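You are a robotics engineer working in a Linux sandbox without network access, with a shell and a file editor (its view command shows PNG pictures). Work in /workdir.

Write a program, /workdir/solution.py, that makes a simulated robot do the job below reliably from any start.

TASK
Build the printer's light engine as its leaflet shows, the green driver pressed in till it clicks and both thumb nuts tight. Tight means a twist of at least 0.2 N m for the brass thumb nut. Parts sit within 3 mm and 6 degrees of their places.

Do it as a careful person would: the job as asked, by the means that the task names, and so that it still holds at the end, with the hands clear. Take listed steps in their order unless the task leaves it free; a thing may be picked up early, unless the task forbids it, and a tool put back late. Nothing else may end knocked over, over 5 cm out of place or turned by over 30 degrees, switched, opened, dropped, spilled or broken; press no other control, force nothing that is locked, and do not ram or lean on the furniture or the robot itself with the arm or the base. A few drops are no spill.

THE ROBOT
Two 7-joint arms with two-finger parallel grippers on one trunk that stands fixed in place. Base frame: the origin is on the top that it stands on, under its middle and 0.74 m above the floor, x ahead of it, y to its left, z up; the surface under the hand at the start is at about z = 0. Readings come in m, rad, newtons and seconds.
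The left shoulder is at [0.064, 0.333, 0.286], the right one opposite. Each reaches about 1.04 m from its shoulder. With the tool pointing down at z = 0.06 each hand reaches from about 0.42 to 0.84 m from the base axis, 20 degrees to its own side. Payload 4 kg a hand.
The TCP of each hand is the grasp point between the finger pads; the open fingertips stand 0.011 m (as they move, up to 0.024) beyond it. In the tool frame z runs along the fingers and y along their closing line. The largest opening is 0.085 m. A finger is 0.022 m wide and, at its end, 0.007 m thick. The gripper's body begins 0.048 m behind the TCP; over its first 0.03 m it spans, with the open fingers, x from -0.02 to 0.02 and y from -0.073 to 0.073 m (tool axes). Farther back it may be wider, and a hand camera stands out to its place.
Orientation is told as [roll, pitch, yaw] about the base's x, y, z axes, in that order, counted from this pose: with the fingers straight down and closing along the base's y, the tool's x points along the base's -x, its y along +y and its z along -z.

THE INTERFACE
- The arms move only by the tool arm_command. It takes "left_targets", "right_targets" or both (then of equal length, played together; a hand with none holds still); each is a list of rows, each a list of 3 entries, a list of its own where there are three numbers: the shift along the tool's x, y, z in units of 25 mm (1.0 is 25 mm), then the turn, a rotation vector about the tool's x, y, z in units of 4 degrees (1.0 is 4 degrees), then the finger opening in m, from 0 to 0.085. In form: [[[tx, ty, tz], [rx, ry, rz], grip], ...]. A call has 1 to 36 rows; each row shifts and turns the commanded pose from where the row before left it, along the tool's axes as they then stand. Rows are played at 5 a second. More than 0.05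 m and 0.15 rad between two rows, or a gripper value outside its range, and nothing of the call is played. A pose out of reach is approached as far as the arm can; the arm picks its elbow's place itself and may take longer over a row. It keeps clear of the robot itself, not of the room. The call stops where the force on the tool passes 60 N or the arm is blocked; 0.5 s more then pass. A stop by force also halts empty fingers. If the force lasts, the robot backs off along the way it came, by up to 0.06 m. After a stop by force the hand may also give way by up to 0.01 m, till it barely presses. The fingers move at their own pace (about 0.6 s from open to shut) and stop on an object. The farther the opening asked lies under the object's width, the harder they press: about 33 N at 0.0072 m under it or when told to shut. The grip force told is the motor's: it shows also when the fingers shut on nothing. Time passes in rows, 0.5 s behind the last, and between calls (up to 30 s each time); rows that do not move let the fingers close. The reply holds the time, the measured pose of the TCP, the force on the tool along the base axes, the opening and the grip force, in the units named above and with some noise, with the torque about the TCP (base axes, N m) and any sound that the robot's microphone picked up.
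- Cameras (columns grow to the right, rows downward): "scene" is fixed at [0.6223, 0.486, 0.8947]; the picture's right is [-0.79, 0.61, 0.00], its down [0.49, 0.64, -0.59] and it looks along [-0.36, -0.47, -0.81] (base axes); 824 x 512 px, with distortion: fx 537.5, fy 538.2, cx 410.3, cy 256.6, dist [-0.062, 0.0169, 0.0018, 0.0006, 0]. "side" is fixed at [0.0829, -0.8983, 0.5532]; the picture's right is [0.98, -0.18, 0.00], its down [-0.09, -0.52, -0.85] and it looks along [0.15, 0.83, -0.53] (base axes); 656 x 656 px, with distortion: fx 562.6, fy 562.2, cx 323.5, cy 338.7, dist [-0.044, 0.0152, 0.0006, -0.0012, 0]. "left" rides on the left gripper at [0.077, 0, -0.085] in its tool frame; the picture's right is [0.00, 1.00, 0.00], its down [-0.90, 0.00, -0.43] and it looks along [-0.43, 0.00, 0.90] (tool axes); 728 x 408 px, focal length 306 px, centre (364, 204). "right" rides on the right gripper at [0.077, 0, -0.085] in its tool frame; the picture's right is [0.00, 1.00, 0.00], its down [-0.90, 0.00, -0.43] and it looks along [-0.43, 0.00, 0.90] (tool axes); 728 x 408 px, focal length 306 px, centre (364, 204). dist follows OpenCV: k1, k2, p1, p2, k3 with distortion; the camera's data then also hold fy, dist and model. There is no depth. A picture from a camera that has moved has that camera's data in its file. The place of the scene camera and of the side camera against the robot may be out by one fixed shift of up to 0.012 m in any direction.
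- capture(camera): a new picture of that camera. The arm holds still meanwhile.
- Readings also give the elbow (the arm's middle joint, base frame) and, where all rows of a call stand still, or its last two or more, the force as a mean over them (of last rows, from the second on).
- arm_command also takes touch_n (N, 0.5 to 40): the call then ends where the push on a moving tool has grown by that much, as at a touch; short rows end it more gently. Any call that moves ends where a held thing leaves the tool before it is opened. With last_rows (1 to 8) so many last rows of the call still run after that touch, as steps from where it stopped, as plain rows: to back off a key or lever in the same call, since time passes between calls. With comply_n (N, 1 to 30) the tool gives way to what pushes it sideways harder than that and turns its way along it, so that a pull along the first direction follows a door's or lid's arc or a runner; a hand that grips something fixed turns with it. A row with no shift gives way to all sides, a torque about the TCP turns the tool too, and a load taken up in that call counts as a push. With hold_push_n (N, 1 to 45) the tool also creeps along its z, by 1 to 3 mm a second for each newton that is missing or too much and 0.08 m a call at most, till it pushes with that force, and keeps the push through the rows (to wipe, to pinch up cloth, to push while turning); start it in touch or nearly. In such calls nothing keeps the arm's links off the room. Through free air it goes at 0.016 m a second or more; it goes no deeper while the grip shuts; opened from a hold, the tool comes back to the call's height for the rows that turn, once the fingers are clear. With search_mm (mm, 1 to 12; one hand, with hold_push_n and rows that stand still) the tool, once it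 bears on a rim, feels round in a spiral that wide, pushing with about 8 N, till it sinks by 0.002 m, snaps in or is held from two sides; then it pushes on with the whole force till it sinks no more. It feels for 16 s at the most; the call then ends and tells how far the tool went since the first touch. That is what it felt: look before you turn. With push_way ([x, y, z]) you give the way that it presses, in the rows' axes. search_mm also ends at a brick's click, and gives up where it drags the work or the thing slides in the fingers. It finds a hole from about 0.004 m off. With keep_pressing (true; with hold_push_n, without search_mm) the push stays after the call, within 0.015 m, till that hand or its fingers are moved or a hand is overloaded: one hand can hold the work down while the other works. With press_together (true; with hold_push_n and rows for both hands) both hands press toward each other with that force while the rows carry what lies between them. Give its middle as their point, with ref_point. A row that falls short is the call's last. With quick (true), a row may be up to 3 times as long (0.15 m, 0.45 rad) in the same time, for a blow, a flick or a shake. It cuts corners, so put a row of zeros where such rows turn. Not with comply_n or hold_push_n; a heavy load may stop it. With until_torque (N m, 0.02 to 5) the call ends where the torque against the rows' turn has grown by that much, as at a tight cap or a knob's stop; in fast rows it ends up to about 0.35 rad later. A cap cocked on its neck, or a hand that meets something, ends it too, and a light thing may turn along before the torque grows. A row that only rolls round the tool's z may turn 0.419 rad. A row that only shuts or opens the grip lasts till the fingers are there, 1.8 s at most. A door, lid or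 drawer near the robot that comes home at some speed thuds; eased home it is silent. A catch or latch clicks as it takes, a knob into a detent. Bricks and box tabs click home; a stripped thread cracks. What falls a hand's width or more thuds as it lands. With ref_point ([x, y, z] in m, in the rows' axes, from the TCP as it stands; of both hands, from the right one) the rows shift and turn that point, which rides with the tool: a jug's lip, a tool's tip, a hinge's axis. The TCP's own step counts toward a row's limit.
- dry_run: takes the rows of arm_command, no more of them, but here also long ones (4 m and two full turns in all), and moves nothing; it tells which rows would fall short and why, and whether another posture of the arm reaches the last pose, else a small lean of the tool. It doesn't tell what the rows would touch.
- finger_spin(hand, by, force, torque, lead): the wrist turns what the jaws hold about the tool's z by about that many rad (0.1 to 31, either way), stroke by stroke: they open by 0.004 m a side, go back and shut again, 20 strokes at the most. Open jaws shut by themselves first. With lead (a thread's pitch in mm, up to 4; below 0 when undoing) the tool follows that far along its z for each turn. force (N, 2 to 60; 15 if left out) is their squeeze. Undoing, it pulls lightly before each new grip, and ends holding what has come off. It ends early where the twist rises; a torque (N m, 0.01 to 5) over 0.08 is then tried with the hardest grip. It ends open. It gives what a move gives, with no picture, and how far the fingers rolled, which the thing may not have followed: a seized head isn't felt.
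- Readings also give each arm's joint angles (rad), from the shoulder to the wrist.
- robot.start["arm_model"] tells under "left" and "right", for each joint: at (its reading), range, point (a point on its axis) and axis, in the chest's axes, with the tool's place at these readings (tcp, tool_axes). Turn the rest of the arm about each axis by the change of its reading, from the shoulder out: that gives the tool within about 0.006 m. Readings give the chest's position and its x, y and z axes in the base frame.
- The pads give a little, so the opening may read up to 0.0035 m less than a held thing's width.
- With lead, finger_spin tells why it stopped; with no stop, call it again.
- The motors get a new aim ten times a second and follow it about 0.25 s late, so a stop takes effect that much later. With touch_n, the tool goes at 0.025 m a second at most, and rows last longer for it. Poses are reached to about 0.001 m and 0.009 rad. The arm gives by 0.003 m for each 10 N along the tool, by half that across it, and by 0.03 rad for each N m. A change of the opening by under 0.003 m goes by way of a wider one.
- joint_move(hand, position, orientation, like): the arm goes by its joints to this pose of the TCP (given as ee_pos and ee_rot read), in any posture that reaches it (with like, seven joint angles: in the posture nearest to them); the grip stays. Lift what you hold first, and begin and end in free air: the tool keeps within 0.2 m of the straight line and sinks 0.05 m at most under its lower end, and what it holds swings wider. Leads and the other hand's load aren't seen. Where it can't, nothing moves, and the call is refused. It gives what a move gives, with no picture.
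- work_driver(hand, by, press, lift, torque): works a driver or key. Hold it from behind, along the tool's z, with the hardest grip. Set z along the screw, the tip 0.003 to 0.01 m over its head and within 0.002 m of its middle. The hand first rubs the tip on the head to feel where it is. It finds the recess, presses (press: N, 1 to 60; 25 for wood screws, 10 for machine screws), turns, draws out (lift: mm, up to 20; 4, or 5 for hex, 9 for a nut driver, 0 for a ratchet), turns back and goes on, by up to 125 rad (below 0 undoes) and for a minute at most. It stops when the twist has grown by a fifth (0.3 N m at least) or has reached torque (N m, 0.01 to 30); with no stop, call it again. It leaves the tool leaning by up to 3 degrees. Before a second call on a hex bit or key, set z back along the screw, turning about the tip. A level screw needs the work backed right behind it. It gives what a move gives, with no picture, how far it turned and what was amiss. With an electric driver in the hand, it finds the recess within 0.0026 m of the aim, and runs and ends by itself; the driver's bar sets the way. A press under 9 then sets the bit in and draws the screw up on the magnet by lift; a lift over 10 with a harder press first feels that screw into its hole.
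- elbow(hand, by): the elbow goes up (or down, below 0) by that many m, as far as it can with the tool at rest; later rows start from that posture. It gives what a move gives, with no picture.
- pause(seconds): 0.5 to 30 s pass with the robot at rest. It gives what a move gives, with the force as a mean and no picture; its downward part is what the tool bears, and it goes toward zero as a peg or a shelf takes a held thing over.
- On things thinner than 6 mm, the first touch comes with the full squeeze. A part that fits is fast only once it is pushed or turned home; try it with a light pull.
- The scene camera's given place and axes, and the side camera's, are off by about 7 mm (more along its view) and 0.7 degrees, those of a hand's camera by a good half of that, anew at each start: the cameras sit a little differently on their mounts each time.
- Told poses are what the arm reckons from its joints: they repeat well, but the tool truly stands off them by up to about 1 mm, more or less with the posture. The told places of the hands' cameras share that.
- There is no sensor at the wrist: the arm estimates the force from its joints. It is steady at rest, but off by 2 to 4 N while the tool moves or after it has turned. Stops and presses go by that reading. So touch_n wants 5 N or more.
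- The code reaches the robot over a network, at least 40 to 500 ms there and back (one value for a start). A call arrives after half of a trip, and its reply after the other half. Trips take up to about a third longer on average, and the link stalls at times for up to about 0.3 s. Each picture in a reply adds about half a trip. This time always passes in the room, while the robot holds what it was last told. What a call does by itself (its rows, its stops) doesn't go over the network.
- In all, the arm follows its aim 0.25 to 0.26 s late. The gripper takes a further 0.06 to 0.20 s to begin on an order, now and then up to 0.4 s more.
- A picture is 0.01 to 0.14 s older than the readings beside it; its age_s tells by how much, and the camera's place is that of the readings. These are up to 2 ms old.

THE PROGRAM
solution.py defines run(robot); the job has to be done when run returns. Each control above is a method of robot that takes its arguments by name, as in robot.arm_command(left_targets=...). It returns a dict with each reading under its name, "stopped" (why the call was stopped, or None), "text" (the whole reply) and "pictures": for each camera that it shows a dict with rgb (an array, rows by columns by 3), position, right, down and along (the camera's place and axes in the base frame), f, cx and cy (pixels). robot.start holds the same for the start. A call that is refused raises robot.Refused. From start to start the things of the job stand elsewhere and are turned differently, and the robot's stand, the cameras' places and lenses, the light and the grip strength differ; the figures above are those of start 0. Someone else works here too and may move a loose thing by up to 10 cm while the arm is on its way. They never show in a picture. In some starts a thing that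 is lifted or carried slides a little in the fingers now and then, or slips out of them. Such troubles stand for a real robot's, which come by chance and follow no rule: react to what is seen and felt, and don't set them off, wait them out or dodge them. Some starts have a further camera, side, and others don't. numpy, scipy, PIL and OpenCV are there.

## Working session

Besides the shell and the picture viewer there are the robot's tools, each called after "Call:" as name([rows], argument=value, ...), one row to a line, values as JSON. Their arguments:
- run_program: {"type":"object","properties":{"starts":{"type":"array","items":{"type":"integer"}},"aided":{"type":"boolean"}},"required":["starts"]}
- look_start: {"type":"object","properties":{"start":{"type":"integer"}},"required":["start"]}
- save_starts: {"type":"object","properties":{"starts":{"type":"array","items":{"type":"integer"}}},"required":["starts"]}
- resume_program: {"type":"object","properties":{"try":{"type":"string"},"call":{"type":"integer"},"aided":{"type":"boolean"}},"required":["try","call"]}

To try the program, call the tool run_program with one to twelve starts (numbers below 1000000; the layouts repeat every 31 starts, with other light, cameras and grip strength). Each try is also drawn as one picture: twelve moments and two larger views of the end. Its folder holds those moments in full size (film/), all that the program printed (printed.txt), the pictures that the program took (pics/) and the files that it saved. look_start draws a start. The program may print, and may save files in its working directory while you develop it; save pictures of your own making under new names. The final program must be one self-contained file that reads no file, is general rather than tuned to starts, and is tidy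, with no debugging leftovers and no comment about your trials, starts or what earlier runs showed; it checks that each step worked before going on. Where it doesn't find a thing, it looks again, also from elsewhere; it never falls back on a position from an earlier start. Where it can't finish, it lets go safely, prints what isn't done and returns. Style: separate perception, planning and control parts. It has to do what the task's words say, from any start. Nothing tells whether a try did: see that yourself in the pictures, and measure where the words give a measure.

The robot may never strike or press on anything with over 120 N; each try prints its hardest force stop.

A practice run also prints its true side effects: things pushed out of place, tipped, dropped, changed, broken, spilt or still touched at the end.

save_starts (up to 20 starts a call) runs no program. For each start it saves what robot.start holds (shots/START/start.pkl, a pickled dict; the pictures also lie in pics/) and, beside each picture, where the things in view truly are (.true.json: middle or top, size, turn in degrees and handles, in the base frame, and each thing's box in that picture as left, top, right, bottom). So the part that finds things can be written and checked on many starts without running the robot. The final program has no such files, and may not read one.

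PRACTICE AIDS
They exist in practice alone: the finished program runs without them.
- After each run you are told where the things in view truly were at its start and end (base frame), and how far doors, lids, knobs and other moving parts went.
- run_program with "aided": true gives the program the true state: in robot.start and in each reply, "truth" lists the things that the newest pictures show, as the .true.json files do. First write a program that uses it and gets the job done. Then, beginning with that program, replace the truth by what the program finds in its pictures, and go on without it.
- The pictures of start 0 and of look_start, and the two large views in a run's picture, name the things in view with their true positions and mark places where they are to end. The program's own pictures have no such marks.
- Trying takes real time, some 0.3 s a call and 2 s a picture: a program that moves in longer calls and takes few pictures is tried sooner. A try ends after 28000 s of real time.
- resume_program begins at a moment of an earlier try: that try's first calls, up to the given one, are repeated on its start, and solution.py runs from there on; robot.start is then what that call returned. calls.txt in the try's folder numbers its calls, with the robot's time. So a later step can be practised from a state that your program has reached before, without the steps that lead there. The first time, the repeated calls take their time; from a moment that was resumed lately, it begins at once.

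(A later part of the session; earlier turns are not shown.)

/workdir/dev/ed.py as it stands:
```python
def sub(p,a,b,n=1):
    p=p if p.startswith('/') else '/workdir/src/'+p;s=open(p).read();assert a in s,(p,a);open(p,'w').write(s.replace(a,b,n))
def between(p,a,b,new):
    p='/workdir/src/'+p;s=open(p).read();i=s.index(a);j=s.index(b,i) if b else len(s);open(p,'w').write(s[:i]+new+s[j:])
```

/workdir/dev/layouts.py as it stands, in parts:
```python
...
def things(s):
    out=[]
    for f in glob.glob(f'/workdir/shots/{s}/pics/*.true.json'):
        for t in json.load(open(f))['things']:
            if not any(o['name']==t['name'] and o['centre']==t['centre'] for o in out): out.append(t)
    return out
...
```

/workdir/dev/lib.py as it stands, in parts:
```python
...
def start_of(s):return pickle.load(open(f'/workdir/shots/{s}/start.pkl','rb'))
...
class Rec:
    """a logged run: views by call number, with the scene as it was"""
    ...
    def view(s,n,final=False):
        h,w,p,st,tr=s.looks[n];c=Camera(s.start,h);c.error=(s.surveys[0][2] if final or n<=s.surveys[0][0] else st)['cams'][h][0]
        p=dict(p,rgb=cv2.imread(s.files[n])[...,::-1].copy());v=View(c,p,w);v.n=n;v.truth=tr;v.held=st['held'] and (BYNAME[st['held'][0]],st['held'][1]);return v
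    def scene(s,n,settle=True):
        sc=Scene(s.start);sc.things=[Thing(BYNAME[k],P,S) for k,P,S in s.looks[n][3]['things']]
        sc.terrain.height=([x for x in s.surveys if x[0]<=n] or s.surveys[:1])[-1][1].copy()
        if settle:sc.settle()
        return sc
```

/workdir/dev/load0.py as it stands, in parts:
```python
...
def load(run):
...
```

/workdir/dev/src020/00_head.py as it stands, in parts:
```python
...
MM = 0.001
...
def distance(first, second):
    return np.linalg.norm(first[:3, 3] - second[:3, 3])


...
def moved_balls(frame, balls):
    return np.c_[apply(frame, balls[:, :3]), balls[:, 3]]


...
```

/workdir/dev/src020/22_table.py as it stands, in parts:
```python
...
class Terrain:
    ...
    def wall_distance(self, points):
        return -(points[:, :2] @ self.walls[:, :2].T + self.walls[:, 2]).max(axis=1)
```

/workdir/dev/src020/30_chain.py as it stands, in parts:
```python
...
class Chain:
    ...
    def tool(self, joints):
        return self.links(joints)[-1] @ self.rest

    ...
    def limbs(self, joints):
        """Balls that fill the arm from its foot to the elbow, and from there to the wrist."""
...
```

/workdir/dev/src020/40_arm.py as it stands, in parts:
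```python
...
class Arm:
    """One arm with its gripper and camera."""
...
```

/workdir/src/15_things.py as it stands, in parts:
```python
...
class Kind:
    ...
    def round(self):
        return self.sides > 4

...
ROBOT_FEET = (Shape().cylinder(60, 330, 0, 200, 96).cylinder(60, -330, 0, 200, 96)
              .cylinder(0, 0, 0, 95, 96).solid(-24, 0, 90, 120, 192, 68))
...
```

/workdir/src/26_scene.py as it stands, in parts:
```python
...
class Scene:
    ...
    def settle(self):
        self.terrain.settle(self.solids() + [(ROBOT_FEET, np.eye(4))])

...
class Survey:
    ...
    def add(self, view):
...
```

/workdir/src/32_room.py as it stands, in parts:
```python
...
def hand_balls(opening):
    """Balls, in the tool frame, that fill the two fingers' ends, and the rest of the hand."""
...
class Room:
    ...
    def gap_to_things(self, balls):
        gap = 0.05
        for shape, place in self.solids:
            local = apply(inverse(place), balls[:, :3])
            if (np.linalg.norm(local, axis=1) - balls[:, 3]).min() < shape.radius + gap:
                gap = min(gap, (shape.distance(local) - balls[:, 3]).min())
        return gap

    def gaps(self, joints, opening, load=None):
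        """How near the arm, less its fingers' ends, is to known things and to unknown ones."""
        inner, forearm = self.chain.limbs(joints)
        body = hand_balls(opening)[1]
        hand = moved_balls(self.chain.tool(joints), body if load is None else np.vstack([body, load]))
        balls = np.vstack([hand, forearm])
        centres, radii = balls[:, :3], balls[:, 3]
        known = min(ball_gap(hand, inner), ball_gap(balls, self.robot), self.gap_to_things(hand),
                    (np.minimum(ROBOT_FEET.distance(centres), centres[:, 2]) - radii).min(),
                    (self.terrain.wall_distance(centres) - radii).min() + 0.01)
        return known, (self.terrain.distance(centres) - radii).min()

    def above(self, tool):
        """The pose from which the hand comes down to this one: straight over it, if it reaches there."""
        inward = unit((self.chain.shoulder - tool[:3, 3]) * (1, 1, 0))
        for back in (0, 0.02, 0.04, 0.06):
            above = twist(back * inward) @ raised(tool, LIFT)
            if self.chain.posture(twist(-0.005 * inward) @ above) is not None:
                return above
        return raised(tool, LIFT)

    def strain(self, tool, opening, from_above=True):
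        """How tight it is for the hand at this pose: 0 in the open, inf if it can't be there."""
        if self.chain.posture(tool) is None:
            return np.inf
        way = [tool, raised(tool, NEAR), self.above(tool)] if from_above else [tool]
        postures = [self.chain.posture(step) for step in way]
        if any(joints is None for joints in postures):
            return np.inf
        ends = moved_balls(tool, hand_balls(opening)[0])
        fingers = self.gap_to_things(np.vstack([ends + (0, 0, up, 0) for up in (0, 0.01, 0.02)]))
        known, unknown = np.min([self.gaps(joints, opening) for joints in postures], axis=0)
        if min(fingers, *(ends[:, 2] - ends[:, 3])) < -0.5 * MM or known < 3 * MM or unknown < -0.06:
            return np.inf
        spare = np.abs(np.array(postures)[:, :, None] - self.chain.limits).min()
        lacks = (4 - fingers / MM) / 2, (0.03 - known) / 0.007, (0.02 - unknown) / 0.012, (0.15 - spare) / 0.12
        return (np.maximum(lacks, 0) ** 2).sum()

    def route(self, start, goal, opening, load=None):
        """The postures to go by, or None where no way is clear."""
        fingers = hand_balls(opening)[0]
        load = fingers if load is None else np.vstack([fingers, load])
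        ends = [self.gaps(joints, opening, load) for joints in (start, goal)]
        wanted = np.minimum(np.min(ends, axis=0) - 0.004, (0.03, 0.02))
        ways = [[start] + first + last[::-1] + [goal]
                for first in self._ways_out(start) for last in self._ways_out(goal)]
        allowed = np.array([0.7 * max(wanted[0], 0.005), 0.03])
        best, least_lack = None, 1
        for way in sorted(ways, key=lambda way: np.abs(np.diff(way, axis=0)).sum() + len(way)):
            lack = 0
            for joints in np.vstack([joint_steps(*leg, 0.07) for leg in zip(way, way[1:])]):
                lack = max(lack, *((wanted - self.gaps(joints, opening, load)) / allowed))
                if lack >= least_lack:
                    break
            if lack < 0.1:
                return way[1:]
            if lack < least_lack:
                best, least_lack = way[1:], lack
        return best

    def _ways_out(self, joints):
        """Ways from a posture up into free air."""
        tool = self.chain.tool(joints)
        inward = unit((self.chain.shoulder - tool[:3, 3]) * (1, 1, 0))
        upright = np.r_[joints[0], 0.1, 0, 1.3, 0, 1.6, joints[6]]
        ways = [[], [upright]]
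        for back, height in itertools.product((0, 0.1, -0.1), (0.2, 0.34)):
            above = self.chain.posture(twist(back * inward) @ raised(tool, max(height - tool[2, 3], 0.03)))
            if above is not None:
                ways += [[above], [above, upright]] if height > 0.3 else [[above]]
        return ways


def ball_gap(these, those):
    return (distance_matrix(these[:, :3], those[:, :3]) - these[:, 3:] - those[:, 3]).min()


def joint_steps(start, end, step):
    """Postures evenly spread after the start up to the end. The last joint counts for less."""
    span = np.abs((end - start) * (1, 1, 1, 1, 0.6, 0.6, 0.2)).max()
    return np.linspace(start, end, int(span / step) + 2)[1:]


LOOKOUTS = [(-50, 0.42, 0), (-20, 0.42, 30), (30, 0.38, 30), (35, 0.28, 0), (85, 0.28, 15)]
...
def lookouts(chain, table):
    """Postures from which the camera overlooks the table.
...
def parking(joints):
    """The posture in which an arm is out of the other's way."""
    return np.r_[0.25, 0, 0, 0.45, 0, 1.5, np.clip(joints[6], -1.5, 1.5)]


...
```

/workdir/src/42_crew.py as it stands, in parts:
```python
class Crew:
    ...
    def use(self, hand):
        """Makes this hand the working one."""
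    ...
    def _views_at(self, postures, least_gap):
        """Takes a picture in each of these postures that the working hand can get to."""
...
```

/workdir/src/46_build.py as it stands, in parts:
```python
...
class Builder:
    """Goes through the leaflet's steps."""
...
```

```bash
cd /workdir/dev && python3 - <<'E'
from ed import *
between('32_room.py','    def gaps(self','    def above(','''    def gaps(self, joints, opening, load=None):
        """How near the arm, less its fingers' ends, is to the robot, known things, walls and unknown things."""
        inner, forearm = self.chain.limbs(joints)
        body = hand_balls(opening)[1]
        hand = moved_balls(self.chain.tool(joints), body if load is None else np.vstack([body, load]))
        balls = np.vstack([hand, forearm])
        centres, radii = balls[:, :3], balls[:, 3]
        return (min(ball_gap(hand, inner), ball_gap(balls, self.robot), *(ROBOT_FEET.distance(centres) - radii)),
                min(self.gap_to_things(hand), *(centres[:, 2] - radii)),
                (self.terrain.wall_distance(centres) - radii).min() + 0.01,
                (self.terrain.distance(centres) - radii).min())

''')
sub('32_room.py','''        known, unknown = np.min([self.gaps(joints, opening) for joints in postures], axis=0)
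''','''        gaps = np.min([self.gaps(joints, opening) for joints in postures], axis=0)
        known, unknown = gaps[:3].min(), gaps[3]
''')
sub('32_room.py','(0.03, 0.02))','(0.03, 0.03, 0.03, 0.02))')
sub('32_room.py','np.array([0.7 * max(wanted[0], 0.005), 0.03])','np.r_[0.7 * np.maximum(wanted[:3], 0.005), 0.03]')
sub('32_room.py','''        upright = np.r_[joints[0], 0.1,''','''        bearing = np.arctan2(-inward[1], -inward[0]) * np.sign(self.chain.axes[0, 2])
        upright = np.r_[bearing, 0.1,''')
E
cat > r1.py <<'E'
from lib import *
import lib
def starts():
    for d in sorted(glob.glob('/workdir/runs/02[01]_*')):yield d[-11:],pickle.load(open(d+'/rec.pkl','rb'))[1]
    for n in sorted(map(int,os.listdir('/workdir/shots'))):yield n,start_of(n)
for name,st in starts():
    class F:
        start=st
        class Refused(Exception):pass
    b=Builder(F);c=b.crew
    for a in c.arms.values():v=a.view(st);b.scene.terrain.add(v)
    b.scene.settle();msg=[];flag=False
    def follow(a,route):
        global flag
        room=c.room(a.hand);W=[a.joints]+route;G=np.array([room.gaps(j,.085,hand_balls(.085)[0]) for j in [W[0]]+[j for p,q in zip(W,W[1:]) for j in joint_steps(p,q,.05)]])/MM
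        flag|=G[:,0].min()<20 or len(route)>2
        msg.append('%s n%d %s>%s'%(a.hand[0],len(route),G[0].round().astype(int),G.min(0).round().astype(int)));a.joints=route[-1];a.tool=a.chain.tool(a.joints)
    Arm.follow=follow;Arm.look=lambda a:1
    try:
        c.use('left');n=len(list(itertools.islice(c._views_at(lookouts(c.arm.chain,LOOKOUTS),.02),1)))
        if not n:msg.append('NO LOOKOUT');flag=True;c.use('right')
    except Trouble as e:msg.append(str(e));flag=True
    if flag or name=='021_start31':print(name,*msg)
E
python3 r1.py
```

```text
021_start31 no way is clear for the arm
68 no way is clear for the arm
```

```bash
cd /workdir/dev && cat > r2.py <<'E'
from lib import *
for st in (Rec('021_start31').start,start_of(68)):
    class F:
        start=st
    b=Builder(F);c=b.crew
    for a in c.arms.values():v=a.view(st);b.scene.terrain.add(v)
    b.scene.settle();a=c.arms['right'];room=c.room('right');print(a.joints,st['right_elbow'],a.tool[:3,3],c.arms['left'].tool[:3,3])
    for w in room._ways_out(a.joints):
        W=[a.joints]+w+[parking(a.joints)];G=np.array([room.gaps(j,.085,hand_balls(.085)[0]) for j in [W[0]]+[j for p,q in zip(W,W[1:]) for j in joint_steps(p,q,.05)]])/MM
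        print(len(w),G[0].round(),G[-1].round(),G.min(0).round())
E
python3 r2.py
```

```text
[ 1.892 -0.745  1.243  1.82   0.698  1.6    2.412] [0.158, -0.593, 0.5991] [ 0.389 -0.38   0.303] [ 0.46  -0.006  0.359]
0 [128.  50. -60.  57.] [184.  50. 119. 342.] [128.  50. -77.  57.]
1 [128.  50. -60.  57.] [184.  50. 119. 342.] [128.  50. -80.  57.]
[ 2.1   -0.717  1.368  1.712  0.702  1.593  2.367] [0.2058, -0.5591, 0.6069] [ 0.428 -0.336  0.309] [0.46  0.013 0.359]
0 [153.  50. -60.  99.] [184.  50.  94. 344.] [153.  50. -89.  99.]
1 [153.  50. -60.  99.] [184.  50.  94. 344.] [129.  50. -89.  99.]
```

```bash
cd /workdir/dev && python3 - <<'E'
from ed import *
sub('32_room.py','''        bearing = np.arctan2(-inward[1], -inward[0]) * np.sign(self.chain.axes[0, 2])
        upright = np.r_[bearing, 0.1, 0,''','''        upright = np.r_[joints[0], 0.1 * np.sign(joints[1]), joints[2],''')
sub('32_room.py','np.r_[0.7 * np.maximum(wanted[:3], 0.005), 0.03]','np.r_[0.7 * np.maximum([*wanted[:2], abs(wanted[2])], 0.005), 0.03]')
E
python3 r2.py; sed -i 's/flag|=G\[:,0\].min()<20 or len(route)>2/flag|=G[:,0].min()<20 or len(route)>2 or G[:,2].min()<min(G[0,2],20)-6 or G[:,3].min()<min(G[0,3],10)-6/' r1.py; python3 r1.py
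```

```text
[ 1.892 -0.745  1.243  1.82   0.698  1.6    2.412] [0.158, -0.593, 0.5991] [ 0.389 -0.38   0.303] [ 0.46  -0.006  0.359]
0 [128.  50. -60.  57.] [184.  50. 119. 342.] [128.  50. -77.  57.]
1 [128.  50. -60.  57.] [184.  50. 119. 342.] [ -1.  50. -60.  57.]
[ 2.1   -0.717  1.368  1.712  0.702  1.593  2.367] [0.2058, -0.5591, 0.6069] [ 0.428 -0.336  0.309] [0.46  0.013 0.359]
0 [153.  50. -60.  99.] [184.  50.  94. 344.] [153.  50. -89.  99.]
1 [153.  50. -60.  99.] [184.  50.  94. 344.] [  3.  50. -60.  99.]
021_start31 r n1 [128  50 -60  57]>[128  50 -77  57] l n1 [184  50 210  61]>[184  50 210  46]
021_start45 r n2 [184  50 126  19]>[184  50 123  19] l n1 [184  50 155   3]>[184  50 138  -3]
021_start48 r n1 [184  50  46  25]>[184  50   0  25] l n1 [176  50  11  34]>[176  50  11  34]
17 r n1 [184  50  38  21]>[184  50   0  21] l n1 [184  50 199  18]>[184  50 194  12]
68 r n1 [153  50 -60  99]>[153  50 -89  99] l n1 [184  50 207  48]>[184  50 207  48]
100 r n1 [184  50  71  56]>[184  50  37  56] l n1 [184  50 182   2]>[184  50 182  -5]
102 r n1 [184  50 246  41]>[184  50 128  41] l n2 [184  50 172   7]>[178  50 144  -3]
```

```bash
cd /workdir/dev && cat > brief.sh <<'E'
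#!/bin/bash
# brief.sh run pattern nth lines
f=/workdir/runs/$1/log.txt; n=$(grep -n "$2" $f | sed -n ${3}p | cut -d: -f1)
sed -n "$n,\$p" $f | grep -v " pause \|joint_mov\|arm_comma  " | sed 's/arm_comma//;s/ ([0-9.]*s)$//;s/  */ /g;s/\[ /[/g;s/ \]/]/g;s/the force on the tool changed.*/TOUCH/;s/__init__ //' | cut -c1-140 | tr '\n' '~' | sed 's/look \(left\|right\)~//g' | tr '~' '\n' | grep -v "is_sure False \[\]" | head -$4
E
chmod +x brief.sh; ./brief.sh 021_start32 DROP 1 22; echo; ./brief.sh 021_start33 DROP 1 14; echo; ./brief.sh 021_start38 DROP 1 20
```

```text
 DROP !!!!!
 !!!!! ('the lamp bar slipped out of the fingers',)
81 217.0 l touch [326.3 144.8 199.8] F [-0.6, -1.2, 0.4] w 0.05 g 0.0 
111 114 117  find_leaning [0.305 0.14] n3 NOTHING
120 123 126  find_leaning [0.298 0.277] n3 NOTHING
132 135 138  find_leaning [0.27 0.41] n3 lamp bar [161.5 426.9 8. 2.2 1.4 8.9] tilt3 a0.47 TRUE d[-2.6 1.3 -7.5] yaw0 tilt0
 search 16
 toward ===== lamp bar left cost 8.6 lean -24 w32 op43 seat from [161.5 426.9 8. 2.2 1.4 8.9]
141  find_near lamp bar [-0.3 0.4 0.3 -0. -0. -0.2] a0.54 c1.00 TRUE d[-2.2 1. -7.8] yaw0 tilt0
143  find_near lamp bar [1.7 2.1 -0.3 -0. 0. -0.3] a0.42 c1.00 TRUE d[-3.6 -1.3 -7.6] yaw1 tilt0
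144 424.6 l touch [197.3 434.2 35.9] F [1.1, 0.2, 1.5] w 0.043 g 0.0 
 !!!!! ("the fingers didn't get the lamp bar",)
147 434.2 l touch [198. 433.9 199.6] F [-0.6, 0.9, 0.9] w 0.0301 g 0.1 
 toward ===== lamp bar left cost 10.2 lean -24 w32 op43 seat from [162.5 429.5 8.1 2.2 1.4 8.5]
150  find_near lamp bar [5. -2. 0.4 0. 0. 0.1] a0.60 c1.00 TRUE d[-8.9 -0.1 -7.8] yaw0 tilt0
152  find_near lamp bar [-6.2 1.9 -0.6 0. 0. -0.2] a0.44 c1.00 TRUE d[-2.4 -1. -7.4] yaw1 tilt0
 !!!!! ('the lamp bar has moved',)
154 450.1 l touch [178.2 428.5 200.4] F [-1.6, -0.3, -2.4] w 0.0493 g 0.2 
 toward ===== lamp bar left cost 11.6 lean -24 w32 op43 seat from [161.3 429.2 7.9 2.2 1.4 8.3]
157  find_near lamp bar [-0.8 -0.3 0.2 0. -0. 0.] a0.58 c1.00 TRUE d[-1.6 -0.6 -7.6] yaw1 tilt0
159  find_near lamp bar [1.7 -1.4 -0.5 0. 0. -0.1] a0.43 c1.00 TRUE d[-3.5 0.5 -7.] yaw1 tilt0
160 461.8 l touch [197.9 431.6 34.5] F [1.7, -1.1, 0.7] w 0.043 g 0.0 

 DROP !!!!!
 !!!!! ('the lens holder slipped out of the fingers',)
108 229.5 l touch [219.3 114.3 200.6] F [0.6, -1.3, 0.2] w 0.0547 g 0.0 
134 137 140  find_leaning [0.187 0.118] n3 lens holder [260.2 103.2 20. 0.9 0.8 75.3] tilt1 a0.77 TRUE d[0.7 -1.2 0.] yaw-0 tilt0
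 search 16
 toward NO PLAN
166 169 172  find_leaning [0.187 0.118] n3 lens holder [260.9 102.3 20.3 0.3 0.1 75.1] tilt0 a0.86 TRUE d[0.1 -0.3 -0.3] yaw-0 tilt0
 search 16
 toward NO PLAN
174 409.3 l touch [221.8 118.1 199.9] F [-1.0, -0.5, -0.4] w 0.0849 g 0.0 

 DROP !!!!!
 !!!!! ('the lamp bar slipped out of the fingers',)
44 120.1 r touch [322.3 180.4 200.7] F [0.4, -1.8, 0.1] w 0.0504 g 0.0 
74 77 80  find_leaning [0.305 0.141] n3 NOTHING
83 86 89  find_leaning [0.301 0.267] n3 NOTHING
 search 15
 toward ===== lamp bar right cost 2.8 lean -12 w32 op43 seat from [64.5 198.5 0. 0. 0. 118.9]
124  find_near lamp bar [0.7 0.8 0.4 0. 0. 0.1] a0.72 c1.00 TRUE d[-0.5 -0.7 0.1] yaw0 tilt0
126  find_near lamp bar [-0.3 0.2 0.5 0. 0. 0.] a0.84 c1.00 TRUE d[-0.5 -0.3 0.] yaw-0 tilt0
127 327.4 r touch [66.5 193.4 27.] F [-0.6, 0.3, 0.7] w 0.0432 g 0.0 
130  find_held [-0.5 -0.1 -0.6 -0. -0.3 -0.1] a0.76 TRUE d[0.2 -0.6 -1.2] yaw-0 tilt0
133  find_held [-0.7 -0.1 -0.6 -0.1 -0.2 -0.1] a0.81 TRUE d[-0.2 0.3 -1.] yaw-0 tilt0
 find_near heat sink [1.5 -0.8 -0.7 0. 0. -0.4] a0.75 c1.00 TRUE d[0.5 0.5 0.7] yaw0 tilt0
135  find_held [-0.7 -0.1 -0.7 -0.1 -0. -0.1] a0.78 TRUE d[-0.3 -0.2 -0.9] yaw-0 tilt1
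 find_near heat sink [-0.6 0.5 -0.2 0. 0. 0.3] a0.58 c1.00 TRUE d[-0. -0.1 0.2] yaw-0 tilt0
136 347.9 r touch [333.2 146. 92.5] F [2.5, -0.8, -0.5] w 0.032 g 24.2 stopped in row 5 (right hand): TOUCH
137  find_held [-0.8 -0.1 -1. -0.1 0.2 -0.1] a0.77 TRUE d[0.1 -0.2 -0.9] yaw-0 tilt1
 _height_over [-0. -0.1 32.6 0.3 0.4 0.]
139  find_held [-0.7 -0.1 -0.8 -0.1 0.4 -0.1] a0.74 TRUE d[-0.1 -0. -0.7] yaw-0 tilt1
 find_near heat sink [0. -0.2 -0.4 0. 0. -0.1] a0.59 c1.00 TRUE d[0.2 -0.1 0.4] yaw-0 tilt0
```

```bash
cd /workdir && ls && wc -l src/*.py && cat src/42_crew.py
```

```text
dev
pics
runs
shots
solution.py
src
start0
v
   121 src/00_head.py
   141 src/10_shape.py
   208 src/15_things.py
   177 src/20_fit.py
    78 src/22_table.py
   173 src/24_find.py
   184 src/26_scene.py
    88 src/28_track.py
    67 src/30_chain.py
   163 src/32_room.py
   209 src/34_plan.py
   119 src/40_arm.py
   116 src/42_crew.py
   184 src/44_carry.py
   195 src/46_build.py
  2223 total


class Crew:
    """The two arms. One works at a time, while the other is parked."""

    def __init__(self, robot, scene):
        self.scene = scene
        self.arms = {hand: Arm(robot, hand) for hand in HANDS}
        self.arm = self.arms["left"]
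        self.parked = set()
        self.sink_missed = 0

    def _other(self, hand):
        return self.arms[HANDS[hand == HANDS[0]]]

    def room(self, hand, *left_out, once_parked=False):
        other = self._other(hand)
        joints = parking(other.joints) if once_parked and other not in self.parked else other.joints
        return Room(self.arms[hand].chain, self.scene.terrain, self.scene.solids(*left_out),
                    arm_balls(other.chain, joints))

    def use(self, hand):
        """Makes this hand the working one."""
        other = self._other(hand)
        if other not in self.parked:
            self.arm = other
            self.travel(parking(other.joints))
        self.arm, self.parked = self.arms[hand], {other}
        return self.arm

    def travel(self, joints, load=None):
        arm = self.arm
        route = None if joints is None else self.room(arm.hand).route(arm.joints, joints, round(arm.width, 3), load)
        if route is None:
            raise Trouble("no way is clear for the arm")
        arm.follow(route)

    def go_above(self, tool, load=None):
        self.travel(self.arm.chain.posture(self.room(self.arm.hand).above(tool)), load)

    def rise(self, tool):
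        """Goes up to the pose above this one, first of all straight up."""
        above = self.room(self.arm.hand).above(tool)
        if distance(above, raised(tool, LIFT)) > MM:
            self.arm.move(raised(tool, NEAR))
        self.arm.move(above)

    def back_off(self):
        """Goes gently up from wherever the working hand is, as far as it easily reaches."""
        tool = self.arm.tool
        for height in np.arange(0.2 - tool[2, 3], 0, -0.02):
            if height < 0.06 or self.arm.chain.posture(raised(tool, height)) is not None:
                return self.arm.feel(raised(tool, height), 0.01)

    def sight_sink(self, view, load=()):
        """The heat sink's pose as this view shows it. The scene takes it over."""
        found = find_again(view, self.scene, self.scene.sink, load)
        self.sink_missed = self.sink_missed + 1 if found is None else 0
        if self.sink_missed > 1:
            self.scene.lose(self.scene.sink)
        if found is None:
            raise Trouble("the heat sink isn't where it was")
        self.scene.move_sink(flattened(found))
        return found

    def _views_at(self, postures, least_gap):
        """Takes a picture in each of these postures that the working hand can get to."""
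        for joints in postures:
            room, opening = self.room(self.arm.hand), round(self.arm.width, 3)
            roomy = min(room.gaps(joints, opening, hand_balls(opening)[0])) > least_gap
            route = roomy and room.route(self.arm.joints, joints, opening)
            if route:
                self.arm.follow(route)
                yield self.arm.look()

    def _views_from(self, table):
        for hand in sorted(HANDS, key=lambda hand: hand != self.arm.hand):
            yield from self._views_at(lookouts(self.use(hand).chain, table), 0.02)

    def survey(self, start):
        """Finds the things of the job, and calibrates the cameras on the way."""
        survey = Survey(self.scene)
        open_views = [arm.view(start) for arm in self.arms.values()]
        for view in open_views:
            find_pads(view)
            survey.add(view)
        for table in (LOOKOUTS, FURTHER_LOOKOUTS):
            for view in self._views_from(table):
                survey.add(view)
            survey.calibrate(open_views)
            if survey.is_sure():
                break
        survey.conclude()

    def search(self):
        """Looks for what the scene lacks, first from where the hand is, then from elsewhere."""
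        survey = Survey(self.scene, after_mishap=True)
        self.arm.set_fingers(0.085)
        if not survey.add_till_sure(itertools.chain([self.arm.look()], self._views_from(LOOKOUTS))):
            if any(self._inspect(kind) for kind in STEPS if self.scene.lacking(kind)):
                return
            survey.add_till_sure(self._views_from(FURTHER_LOOKOUTS))
        survey.conclude()

    def _inspect(self, kind):
        """Looks closely where a part may have fallen on other things. Tells whether it was found."""
        for spot in self.scene.landing_spots(kind):
            postures = {hand: close_lookouts(self.room(hand, once_parked=True), spot) for hand in HANDS}
            arm = self.use(max(HANDS, key=lambda hand: len(postures[hand]) + 0.5 * (hand == self.arm.hand)))
            views = list(self._views_at(postures[arm.hand], 0))
            thing = find_leaning(views, self.scene, kind, spot) if len(views) > 1 else None
            if thing:
                self.scene.things.append(thing)
                self.scene.settle()
                return True
        return False
```

```bash
cd /workdir && cat src/44_carry.py src/46_build.py
```

```text
class Carry:
    """Carries out one transfer. While the thing is in the hand, it isn't part of the scene."""

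    def __init__(self, crew, transfer):
        self.crew, self.scene, self.transfer = crew, crew.scene, transfer
        self.thing, self.kind, self.grip = transfer.thing, transfer.thing.kind, transfer.grip
        self.arm = crew.use(transfer.hand)
        self.held = None    # the thing's pose in the tool frame
        self.snaps_before = self.arm.snaps

    def approach(self):
        """Goes over the thing and looks. Tells whether the plan still holds."""
        planned = self.thing.place
        self.crew.go_above(planned @ self.transfer.taking.turn @ self.grip.frame)
        self._sight_thing()
        return distance(self.thing.place, planned) < 8 * MM and angle_between(self.thing.place, planned) < 6 * DEG

    def _sight_thing(self):
        view = self.arm.look()
        if self.thing.fell:
            sighting = way_up(view, self.scene, self.thing)
            if sighting.kind is not self.kind and sighting.sureness > 0.45:
                self.thing.kind, self.thing.place = sighting.kind, sighting.place
                raise Trouble(f"the {self.kind.name} lies another way up")
        found = find_again(view, self.scene, self.thing)
        if found is None:
            self.scene.lose(self.thing)
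            raise Trouble(f"the {self.kind.name} isn't where it was")
        self.thing.move_to(found)

    def take(self):
        arm, taking = self.arm, self.transfer.taking
        arm.opening = taking.opening
        arm.move(raised(self.thing.place @ taking.turn @ self.grip.frame, NEAR))
        self._sight_thing()
        tool = self.thing.place @ taking.turn @ self.grip.frame
        if distance(arm.tool, raised(tool, NEAR)) > 5 * MM:
            raise Trouble(f"the {self.kind.name} has moved")
        self._grasp(tool, inverse(self.grip.frame))

    def _grasp(self, tool, held):
        """Comes down to this pose, shuts the fingers and lifts the thing."""
        self.arm.feel(tool, 5 * MM)
        if distance(self.arm.tool, tool) > 3 * MM:
            raise Trouble(f"the fingers met something on their way down to the {self.kind.name}")
        self.arm.set_fingers(self.grip.width - 8 * MM)
        if not self.arm.holds(self.grip.width):
            if self.thing.seat is not None:
                self.scene.lose(self.thing)
            raise Trouble(f"the fingers didn't get the {self.kind.name}")
        self.held = held
        self.scene.things.remove(self.thing)
        self.scene.last_poses[self.kind] = self.thing.place
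        self.crew.rise(tool)
        self._look()

    def take_back(self, tool, held):
        """Takes the thing out of its seat again, as it was held before."""
        self.arm.move(raised(tool, NEAR))
        self._grasp(raised(tool, MM), held)

    def _look(self, may_swing=True):
        """Finds the thing in the hand anew, and returns the view."""
        if not self.arm.holds(self.grip.width):
            raise Trouble(f"the {self.kind.name} slipped out of the fingers")
        view = self.arm.look()
        self.held = find_held(view, self.kind, self.held, may_swing)
        return view

    def _has_swung(self, goal):
        """Whether the thing has turned in the fingers by more than the hand can make up for at this goal."""
        swing = angle_between(self.held, inverse(self.grip.frame))
        strain = self.crew.room(self.arm.hand).strain(goal @ inverse(self.held), self.grip.width, from_above=False)
        return swing > (20 if np.isfinite(strain) else 8) * DEG

    def _check_hold(self, goal):
        if self._has_swung(goal):
            raise Trouble(f"the {self.kind.name} has turned in the fingers")

    def _bring_over(self, goal, purpose):
        """Carries the thing to above the goal, and tells which way round it is to go there."""
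        stance = putting_stance(self.crew.room(self.arm.hand), self.kind, self.grip, goal, purpose)
        if stance.turn is None:
            raise Trouble(f"the hand can't bring the {self.kind.name} {purpose}")
        if purpose == TO_SEAT:
            self._check_hold(goal @ stance.turn)
        self.crew.go_above(goal @ stance.turn @ self.grip.frame, moved_balls(self.held, outline_balls(self.kind)))
        return stance.turn

    def _sight_sink(self):
        """Finds the thing in the hand and the heat sink in one picture."""
        view = self._look()
        return self.crew.sight_sink(view, [(self.kind.shape, view.tool @ self.held)])

    def _height_over(self, goal):
        return (inverse(goal) @ self.arm.tool @ self.held)[2, 3]

    def _line_up(self, seat):
        """Brings the thing to just over its seat, by sight, and returns its goal."""
        goal = self.scene.sink.place @ seat
        for spare in (4 * MM, 0, 0, 0):
            self._check_hold(goal)
            self.arm.move(raised(goal, self.kind.hover + spare) @ inverse(self.held))
            goal = self._sight_sink() @ seat
            miss = inverse(goal) @ self.arm.tool @ self.held
            if np.hypot(*miss[:2, 3]) > 0.015:
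                raise Trouble("the heat sink has moved")
            if np.hypot(*miss[:2, 3]) < 0.4 * MM and abs(heading(miss)) * self.kind.shape.radius < 0.4 * MM:
                break
        return goal

    def insert(self, seat):
        """Brings the thing into its seat, and keeps hold of it."""
        for _ in range(3):
            planned = self.scene.sink.place
            turned = seat @ self._bring_over(planned @ seat, TO_SEAT)
            if distance(self._sight_sink() @ seat, planned @ seat) < 8 * MM:
                break
        deep_enough = self.kind.proud + 2.5 * MM
        for attempt in range(3):
            goal = self._line_up(turned)
            tool = goal @ inverse(self.held)
            self.arm.feel(raised(tool, self.kind.proud - 4 * MM), by_way_of=[raised(tool, self.kind.hover - MM)])
            if attempt and self._height_over(goal) > deep_enough:
                self.arm.press(10, 4, search_mm=3)
            self._look(may_swing=False)
            if self._height_over(goal) < deep_enough:
                return
        raise Trouble(f"the {self.kind.name} doesn't go into its seat")

    def click_in(self):
        for force in (20, 28):
            self.arm.press(force, 11)
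            if self.arm.snaps > self.snaps_before:
                return
        raise Trouble(f"the {self.kind.name} didn't click")

    def hand_over(self, seat=None):
        """Makes the thing part of the scene again: in this seat, or else on the table."""
        self.thing.place = flattened(self.arm.tool @ self.held) if seat is None else self.scene.sink.place @ seat
        self.thing.seat, self.thing.fell, self.thing.leans = seat, bool(self.kind.righted), False
        self.held = None
        self.scene.things.append(self.thing)

    def leave(self):
        """Opens the fingers and goes up. Returns a view taken on the way."""
        tool = self.arm.tool
        self.arm.set_fingers(self.grip.width + LEAVE_SLACK)
        self.arm.move(raised(tool, NEAR), 0.01)
        view = self.arm.look()
        self.crew.rise(tool)
        return view

    def _lower(self, goal):
        self.arm.move(raised(goal, NEAR) @ inverse(self.held))
        self._look()
        self.arm.move(raised(goal, 0.008) @ inverse(self.held))
        self.arm.feel(raised(goal, -2 * MM) @ inverse(self.held))

    def _tip_back(self, goal):
        """Sets the low end of a thing that has swung on the table, and lowers the rest about that."""
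        tool, points = goal @ self.grip.frame, self.kind.shape.points
        swung, tips = tool @ self.held, apply(tool, (0, 0, fingertip(self.grip.width)))
        low = points[apply(swung, points)[:, 2].argmin()]
        lever = apply(inverse(swung), tips) - low
        way = [twist(apply(goal @ twist(low, share * turn_of(inverse(goal) @ swung)), lever) - tips) @ tool
               for share in np.linspace(1, 0, 4)]
        self.arm.move(raised(way[0], 0.01))
        self.arm.feel(way[-1], 8 * MM, by_way_of=way[:-1])
        self.held = inverse(self.arm.tool) @ goal

    def set_down(self, spot, purpose):
        goal = spot @ self._bring_over(spot, purpose)
        self._look()
        if self._has_swung(goal):
            self._tip_back(goal)
        else:
            self._lower(goal)
        if purpose == UPRIGHT:
            self.thing.kind, self.held = self.kind.righted, self.held @ self.kind.lying
        self.hand_over()
        self.leave()


class Nuts:
    """Screws the thumb nuts down their studs."""

    THREAD = 40                     # how far a nut turns till it is tight, in rad
    RUN_ON = 25                     # and how far it goes on before the other one does
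    TWISTS = (0.33, 0.27, 0.23, 0.205)    # in N m; a nut gets the highest that the fingers give without slipping

    def __init__(self, crew):
        self.crew, self.scene = crew, crew.scene
        self.turned = collections.Counter()

    def _height(self, nut):
        return NUT.proud * max(1 - self.turned[nut] / self.THREAD, 0)

    def _turn(self, nut, home, angle, torque):
        """Turns the nut stroke by stroke, and tells whether it has come tight.

        Home is the pose at which a stroke begins once the nut is down.
        """
        arm = self.crew.arm
        stroke = max(free_stroke(self.crew.room(arm.hand, nut), home)[0], 0.4)
        for _ in range(int(angle / stroke) + 1):
            if angle_between(arm.tool, home) > 0.1:
                arm.roll_back(raised(home, self._height(nut)))
            rolled, tight = arm.spin(stroke, torque)
            self.turned[nut] += rolled
            nut.seat = pose(*nut.seat[:2, 3], NUT.seats[0][2, 3] + self._height(nut))
            nut.place = self.scene.sink.place @ nut.seat
            if tight:
                return True
        return False

    def run_on(self, nut):
        """Starts the nut that the hand has just set on its stud."""
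        self._turn(nut, raised(self.crew.arm.tool, -NUT.proud), self.RUN_ON, self.TWISTS[-1])

    def _get_round(self, nut, hand, grip):
        """Brings the open fingers down round the nut, and returns the tool's pose."""
        arm, planned = self.crew.use(hand), nut.place
        self.crew.go_above(planned @ grip)
        self.crew.sight_sink(arm.look())
        if distance(nut.place, planned) > 8 * MM:
            raise Trouble("the heat sink has moved")
        arm.opening = grips(NUT)[0].width + PICK_SLACK
        arm.move(raised(nut.place @ grip, 0.02))
        place, agreed = find_near(arm.look(), NUT, nut.place, self.scene.solids(nut), 3 * MM)
        if agreed < 0.2:
            raise Trouble("the thumb nut isn't to be seen on its stud")
        tool = twist(place[:3, 3] - nut.place[:3, 3]) @ nut.place @ grip
        arm.feel(tool, 5 * MM)
        if distance(arm.tool, tool) > 3 * MM:
            raise Trouble("the fingers didn't get round the thumb nut")
        return tool

    def tighten(self, nut, hand, stance):
        if stance.turn is None:
            raise Trouble("no hand can get at the thumb nut")
        home = raised(self._get_round(nut, hand, stance.turn @ grips(NUT)[0].frame), -self._height(nut))
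        tight = any(self._turn(nut, home, max(self.THREAD + 4 - self.turned[nut], 2), torque)
                    for torque in self.TWISTS)
        self.crew.rise(self.crew.arm.tool)
        if not tight:
            raise Trouble("the thumb nut hasn't come tight")


class Builder:
    """Goes through the leaflet's steps."""

    def __init__(self, robot):
        self.start = robot.start
        self.scene = Scene(robot.start)
        self.crew = Crew(robot, self.scene)
        self.nuts = Nuts(self.crew)
        self.failed = []
        self.to_tighten = [NUT.seats[index] for index in (1, 0, 1)]
        self.sought_at = None    # how many things were known after the last search

    def to_place(self):
        return [(kind, seat) for kind in STEPS for seat in kind.seats if self.scene.in_seat(kind, seat) is None]

    def build(self):
        self.crew.survey(self.start)
        attempts = collections.Counter()
        while self.to_tighten:
            to_place = self.to_place()
            attempts[len(to_place), len(self.to_tighten)] += 1
            if max(attempts.values()) > 12:
                raise Stuck("a step failed again and again")
            try:
                self.find_missing(to_place[0][0] if to_place else None)
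                if to_place:
                    self.place(*to_place[0])
                else:
                    self.tighten()
            except Trouble as trouble:
                print(f"Trouble: {trouble}.")
                self.let_go()

    def let_go(self):
        """Opens the working hand and takes it up out of the way."""
        with contextlib.suppress(Trouble):
            self.crew.arm.set_fingers(max(self.crew.arm.opening, self.crew.arm.width + LEAVE_SLACK))
            self.crew.back_off()

    def planner(self):
        return Planner(self.scene, functools.partial(self.crew.room, once_parked=True),
                       self.crew.arm.hand, self.failed)

    def find_missing(self, kind):
        """Looks for things that have gone missing, and looks again if the next step needs them."""
        def needed():
            return SINK if self.scene.lacking(SINK) else None if self.scene.loose(kind) else kind

        lost = any(map(self.scene.lacking, STEPS)) and len(self.scene.things) != self.sought_at
        for attempt in range(2):
            if needed() or (lost and not attempt):
                self.crew.search()
                self.sought_at = len(self.scene.things)
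        if needed():
            raise Stuck(f"a {needed().name} is nowhere to be seen")

    def place(self, kind, seat):
        """Brings a part into the seat, or one step nearer to that."""
        transfer = self.planner().toward(self.scene.loose(kind), self.scene.sink.place @ seat)
        if transfer.hand is None:
            self.doubt(kind)
            return
        carry = Carry(self.crew, transfer)
        try:
            if not carry.approach():
                return
            carry.take()
            if transfer.purpose == TO_SEAT:
                self.mount(carry, seat)
            else:
                carry.set_down(transfer.goal, transfer.purpose)
        except Trouble:
            self.break_off(carry)
            raise

    def doubt(self, kind):
        """No hand can bring a part of this kind. Those that have fallen may have been seen wrongly."""
        fallen = [thing for thing in self.scene.loose(kind)
                  if (thing.fell or thing.leans) and not self.scene.times_disproved(thing)]
        if not fallen:
            raise Stuck(f"no hand can bring a {kind.name} to its place")
        for thing in fallen:
            self.scene.lose(thing)

    def break_off(self, carry):
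        """Ends a transfer that has failed. A thing that is still in the hand is set down."""
        self.failed.append(carry.transfer)
        if carry.held is None:
            return
        if carry.arm.holds(carry.grip.width):
            self.crew.back_off()
            carry.set_down(self.planner().resting_spot(carry.transfer), ASIDE)
        else:
            self.scene.slips[carry.kind.part] = carry.arm.tool

    def mount(self, carry, seat, second_try=False):
        """Puts the part that is held into the seat. If it doesn't look right there, it's set in anew."""
        carry.insert(seat)
        if carry.kind is DRIVER:
            carry.click_in()
        hold = carry.arm.tool, carry.held
        carry.hand_over(seat)
        if carry.kind is NUT:
            self.nuts.run_on(carry.thing)
        view = carry.leave()
        if not is_seated(view, self.scene, carry.thing, self.crew.sight_sink(view) @ carry.thing.seat):
            print(f"The {carry.kind.name} went in, but doesn't look seated.")
            if not (second_try or carry.kind.proud):
                carry.take_back(*hold)
                self.mount(carry, seat, second_try=True)

    def tighten(self):
        nut = self.scene.in_seat(NUT, self.to_tighten[0])
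        self.nuts.tighten(nut, *self.planner().tightening(nut))
        del self.to_tighten[0]


def run(robot):
    builder = Builder(robot)
    try:
        builder.build()
        print("The light engine is built.")
    except (Stuck, Trouble) as reason:
        builder.let_go()
        left = collections.Counter(kind.name for kind, _ in builder.to_place())
        print(f"Giving up: {reason}. Not done:",
              "".join(f"{count} x {name} to put in place; " for name, count in left.items())
              + "the thumb nuts to tighten.")
```

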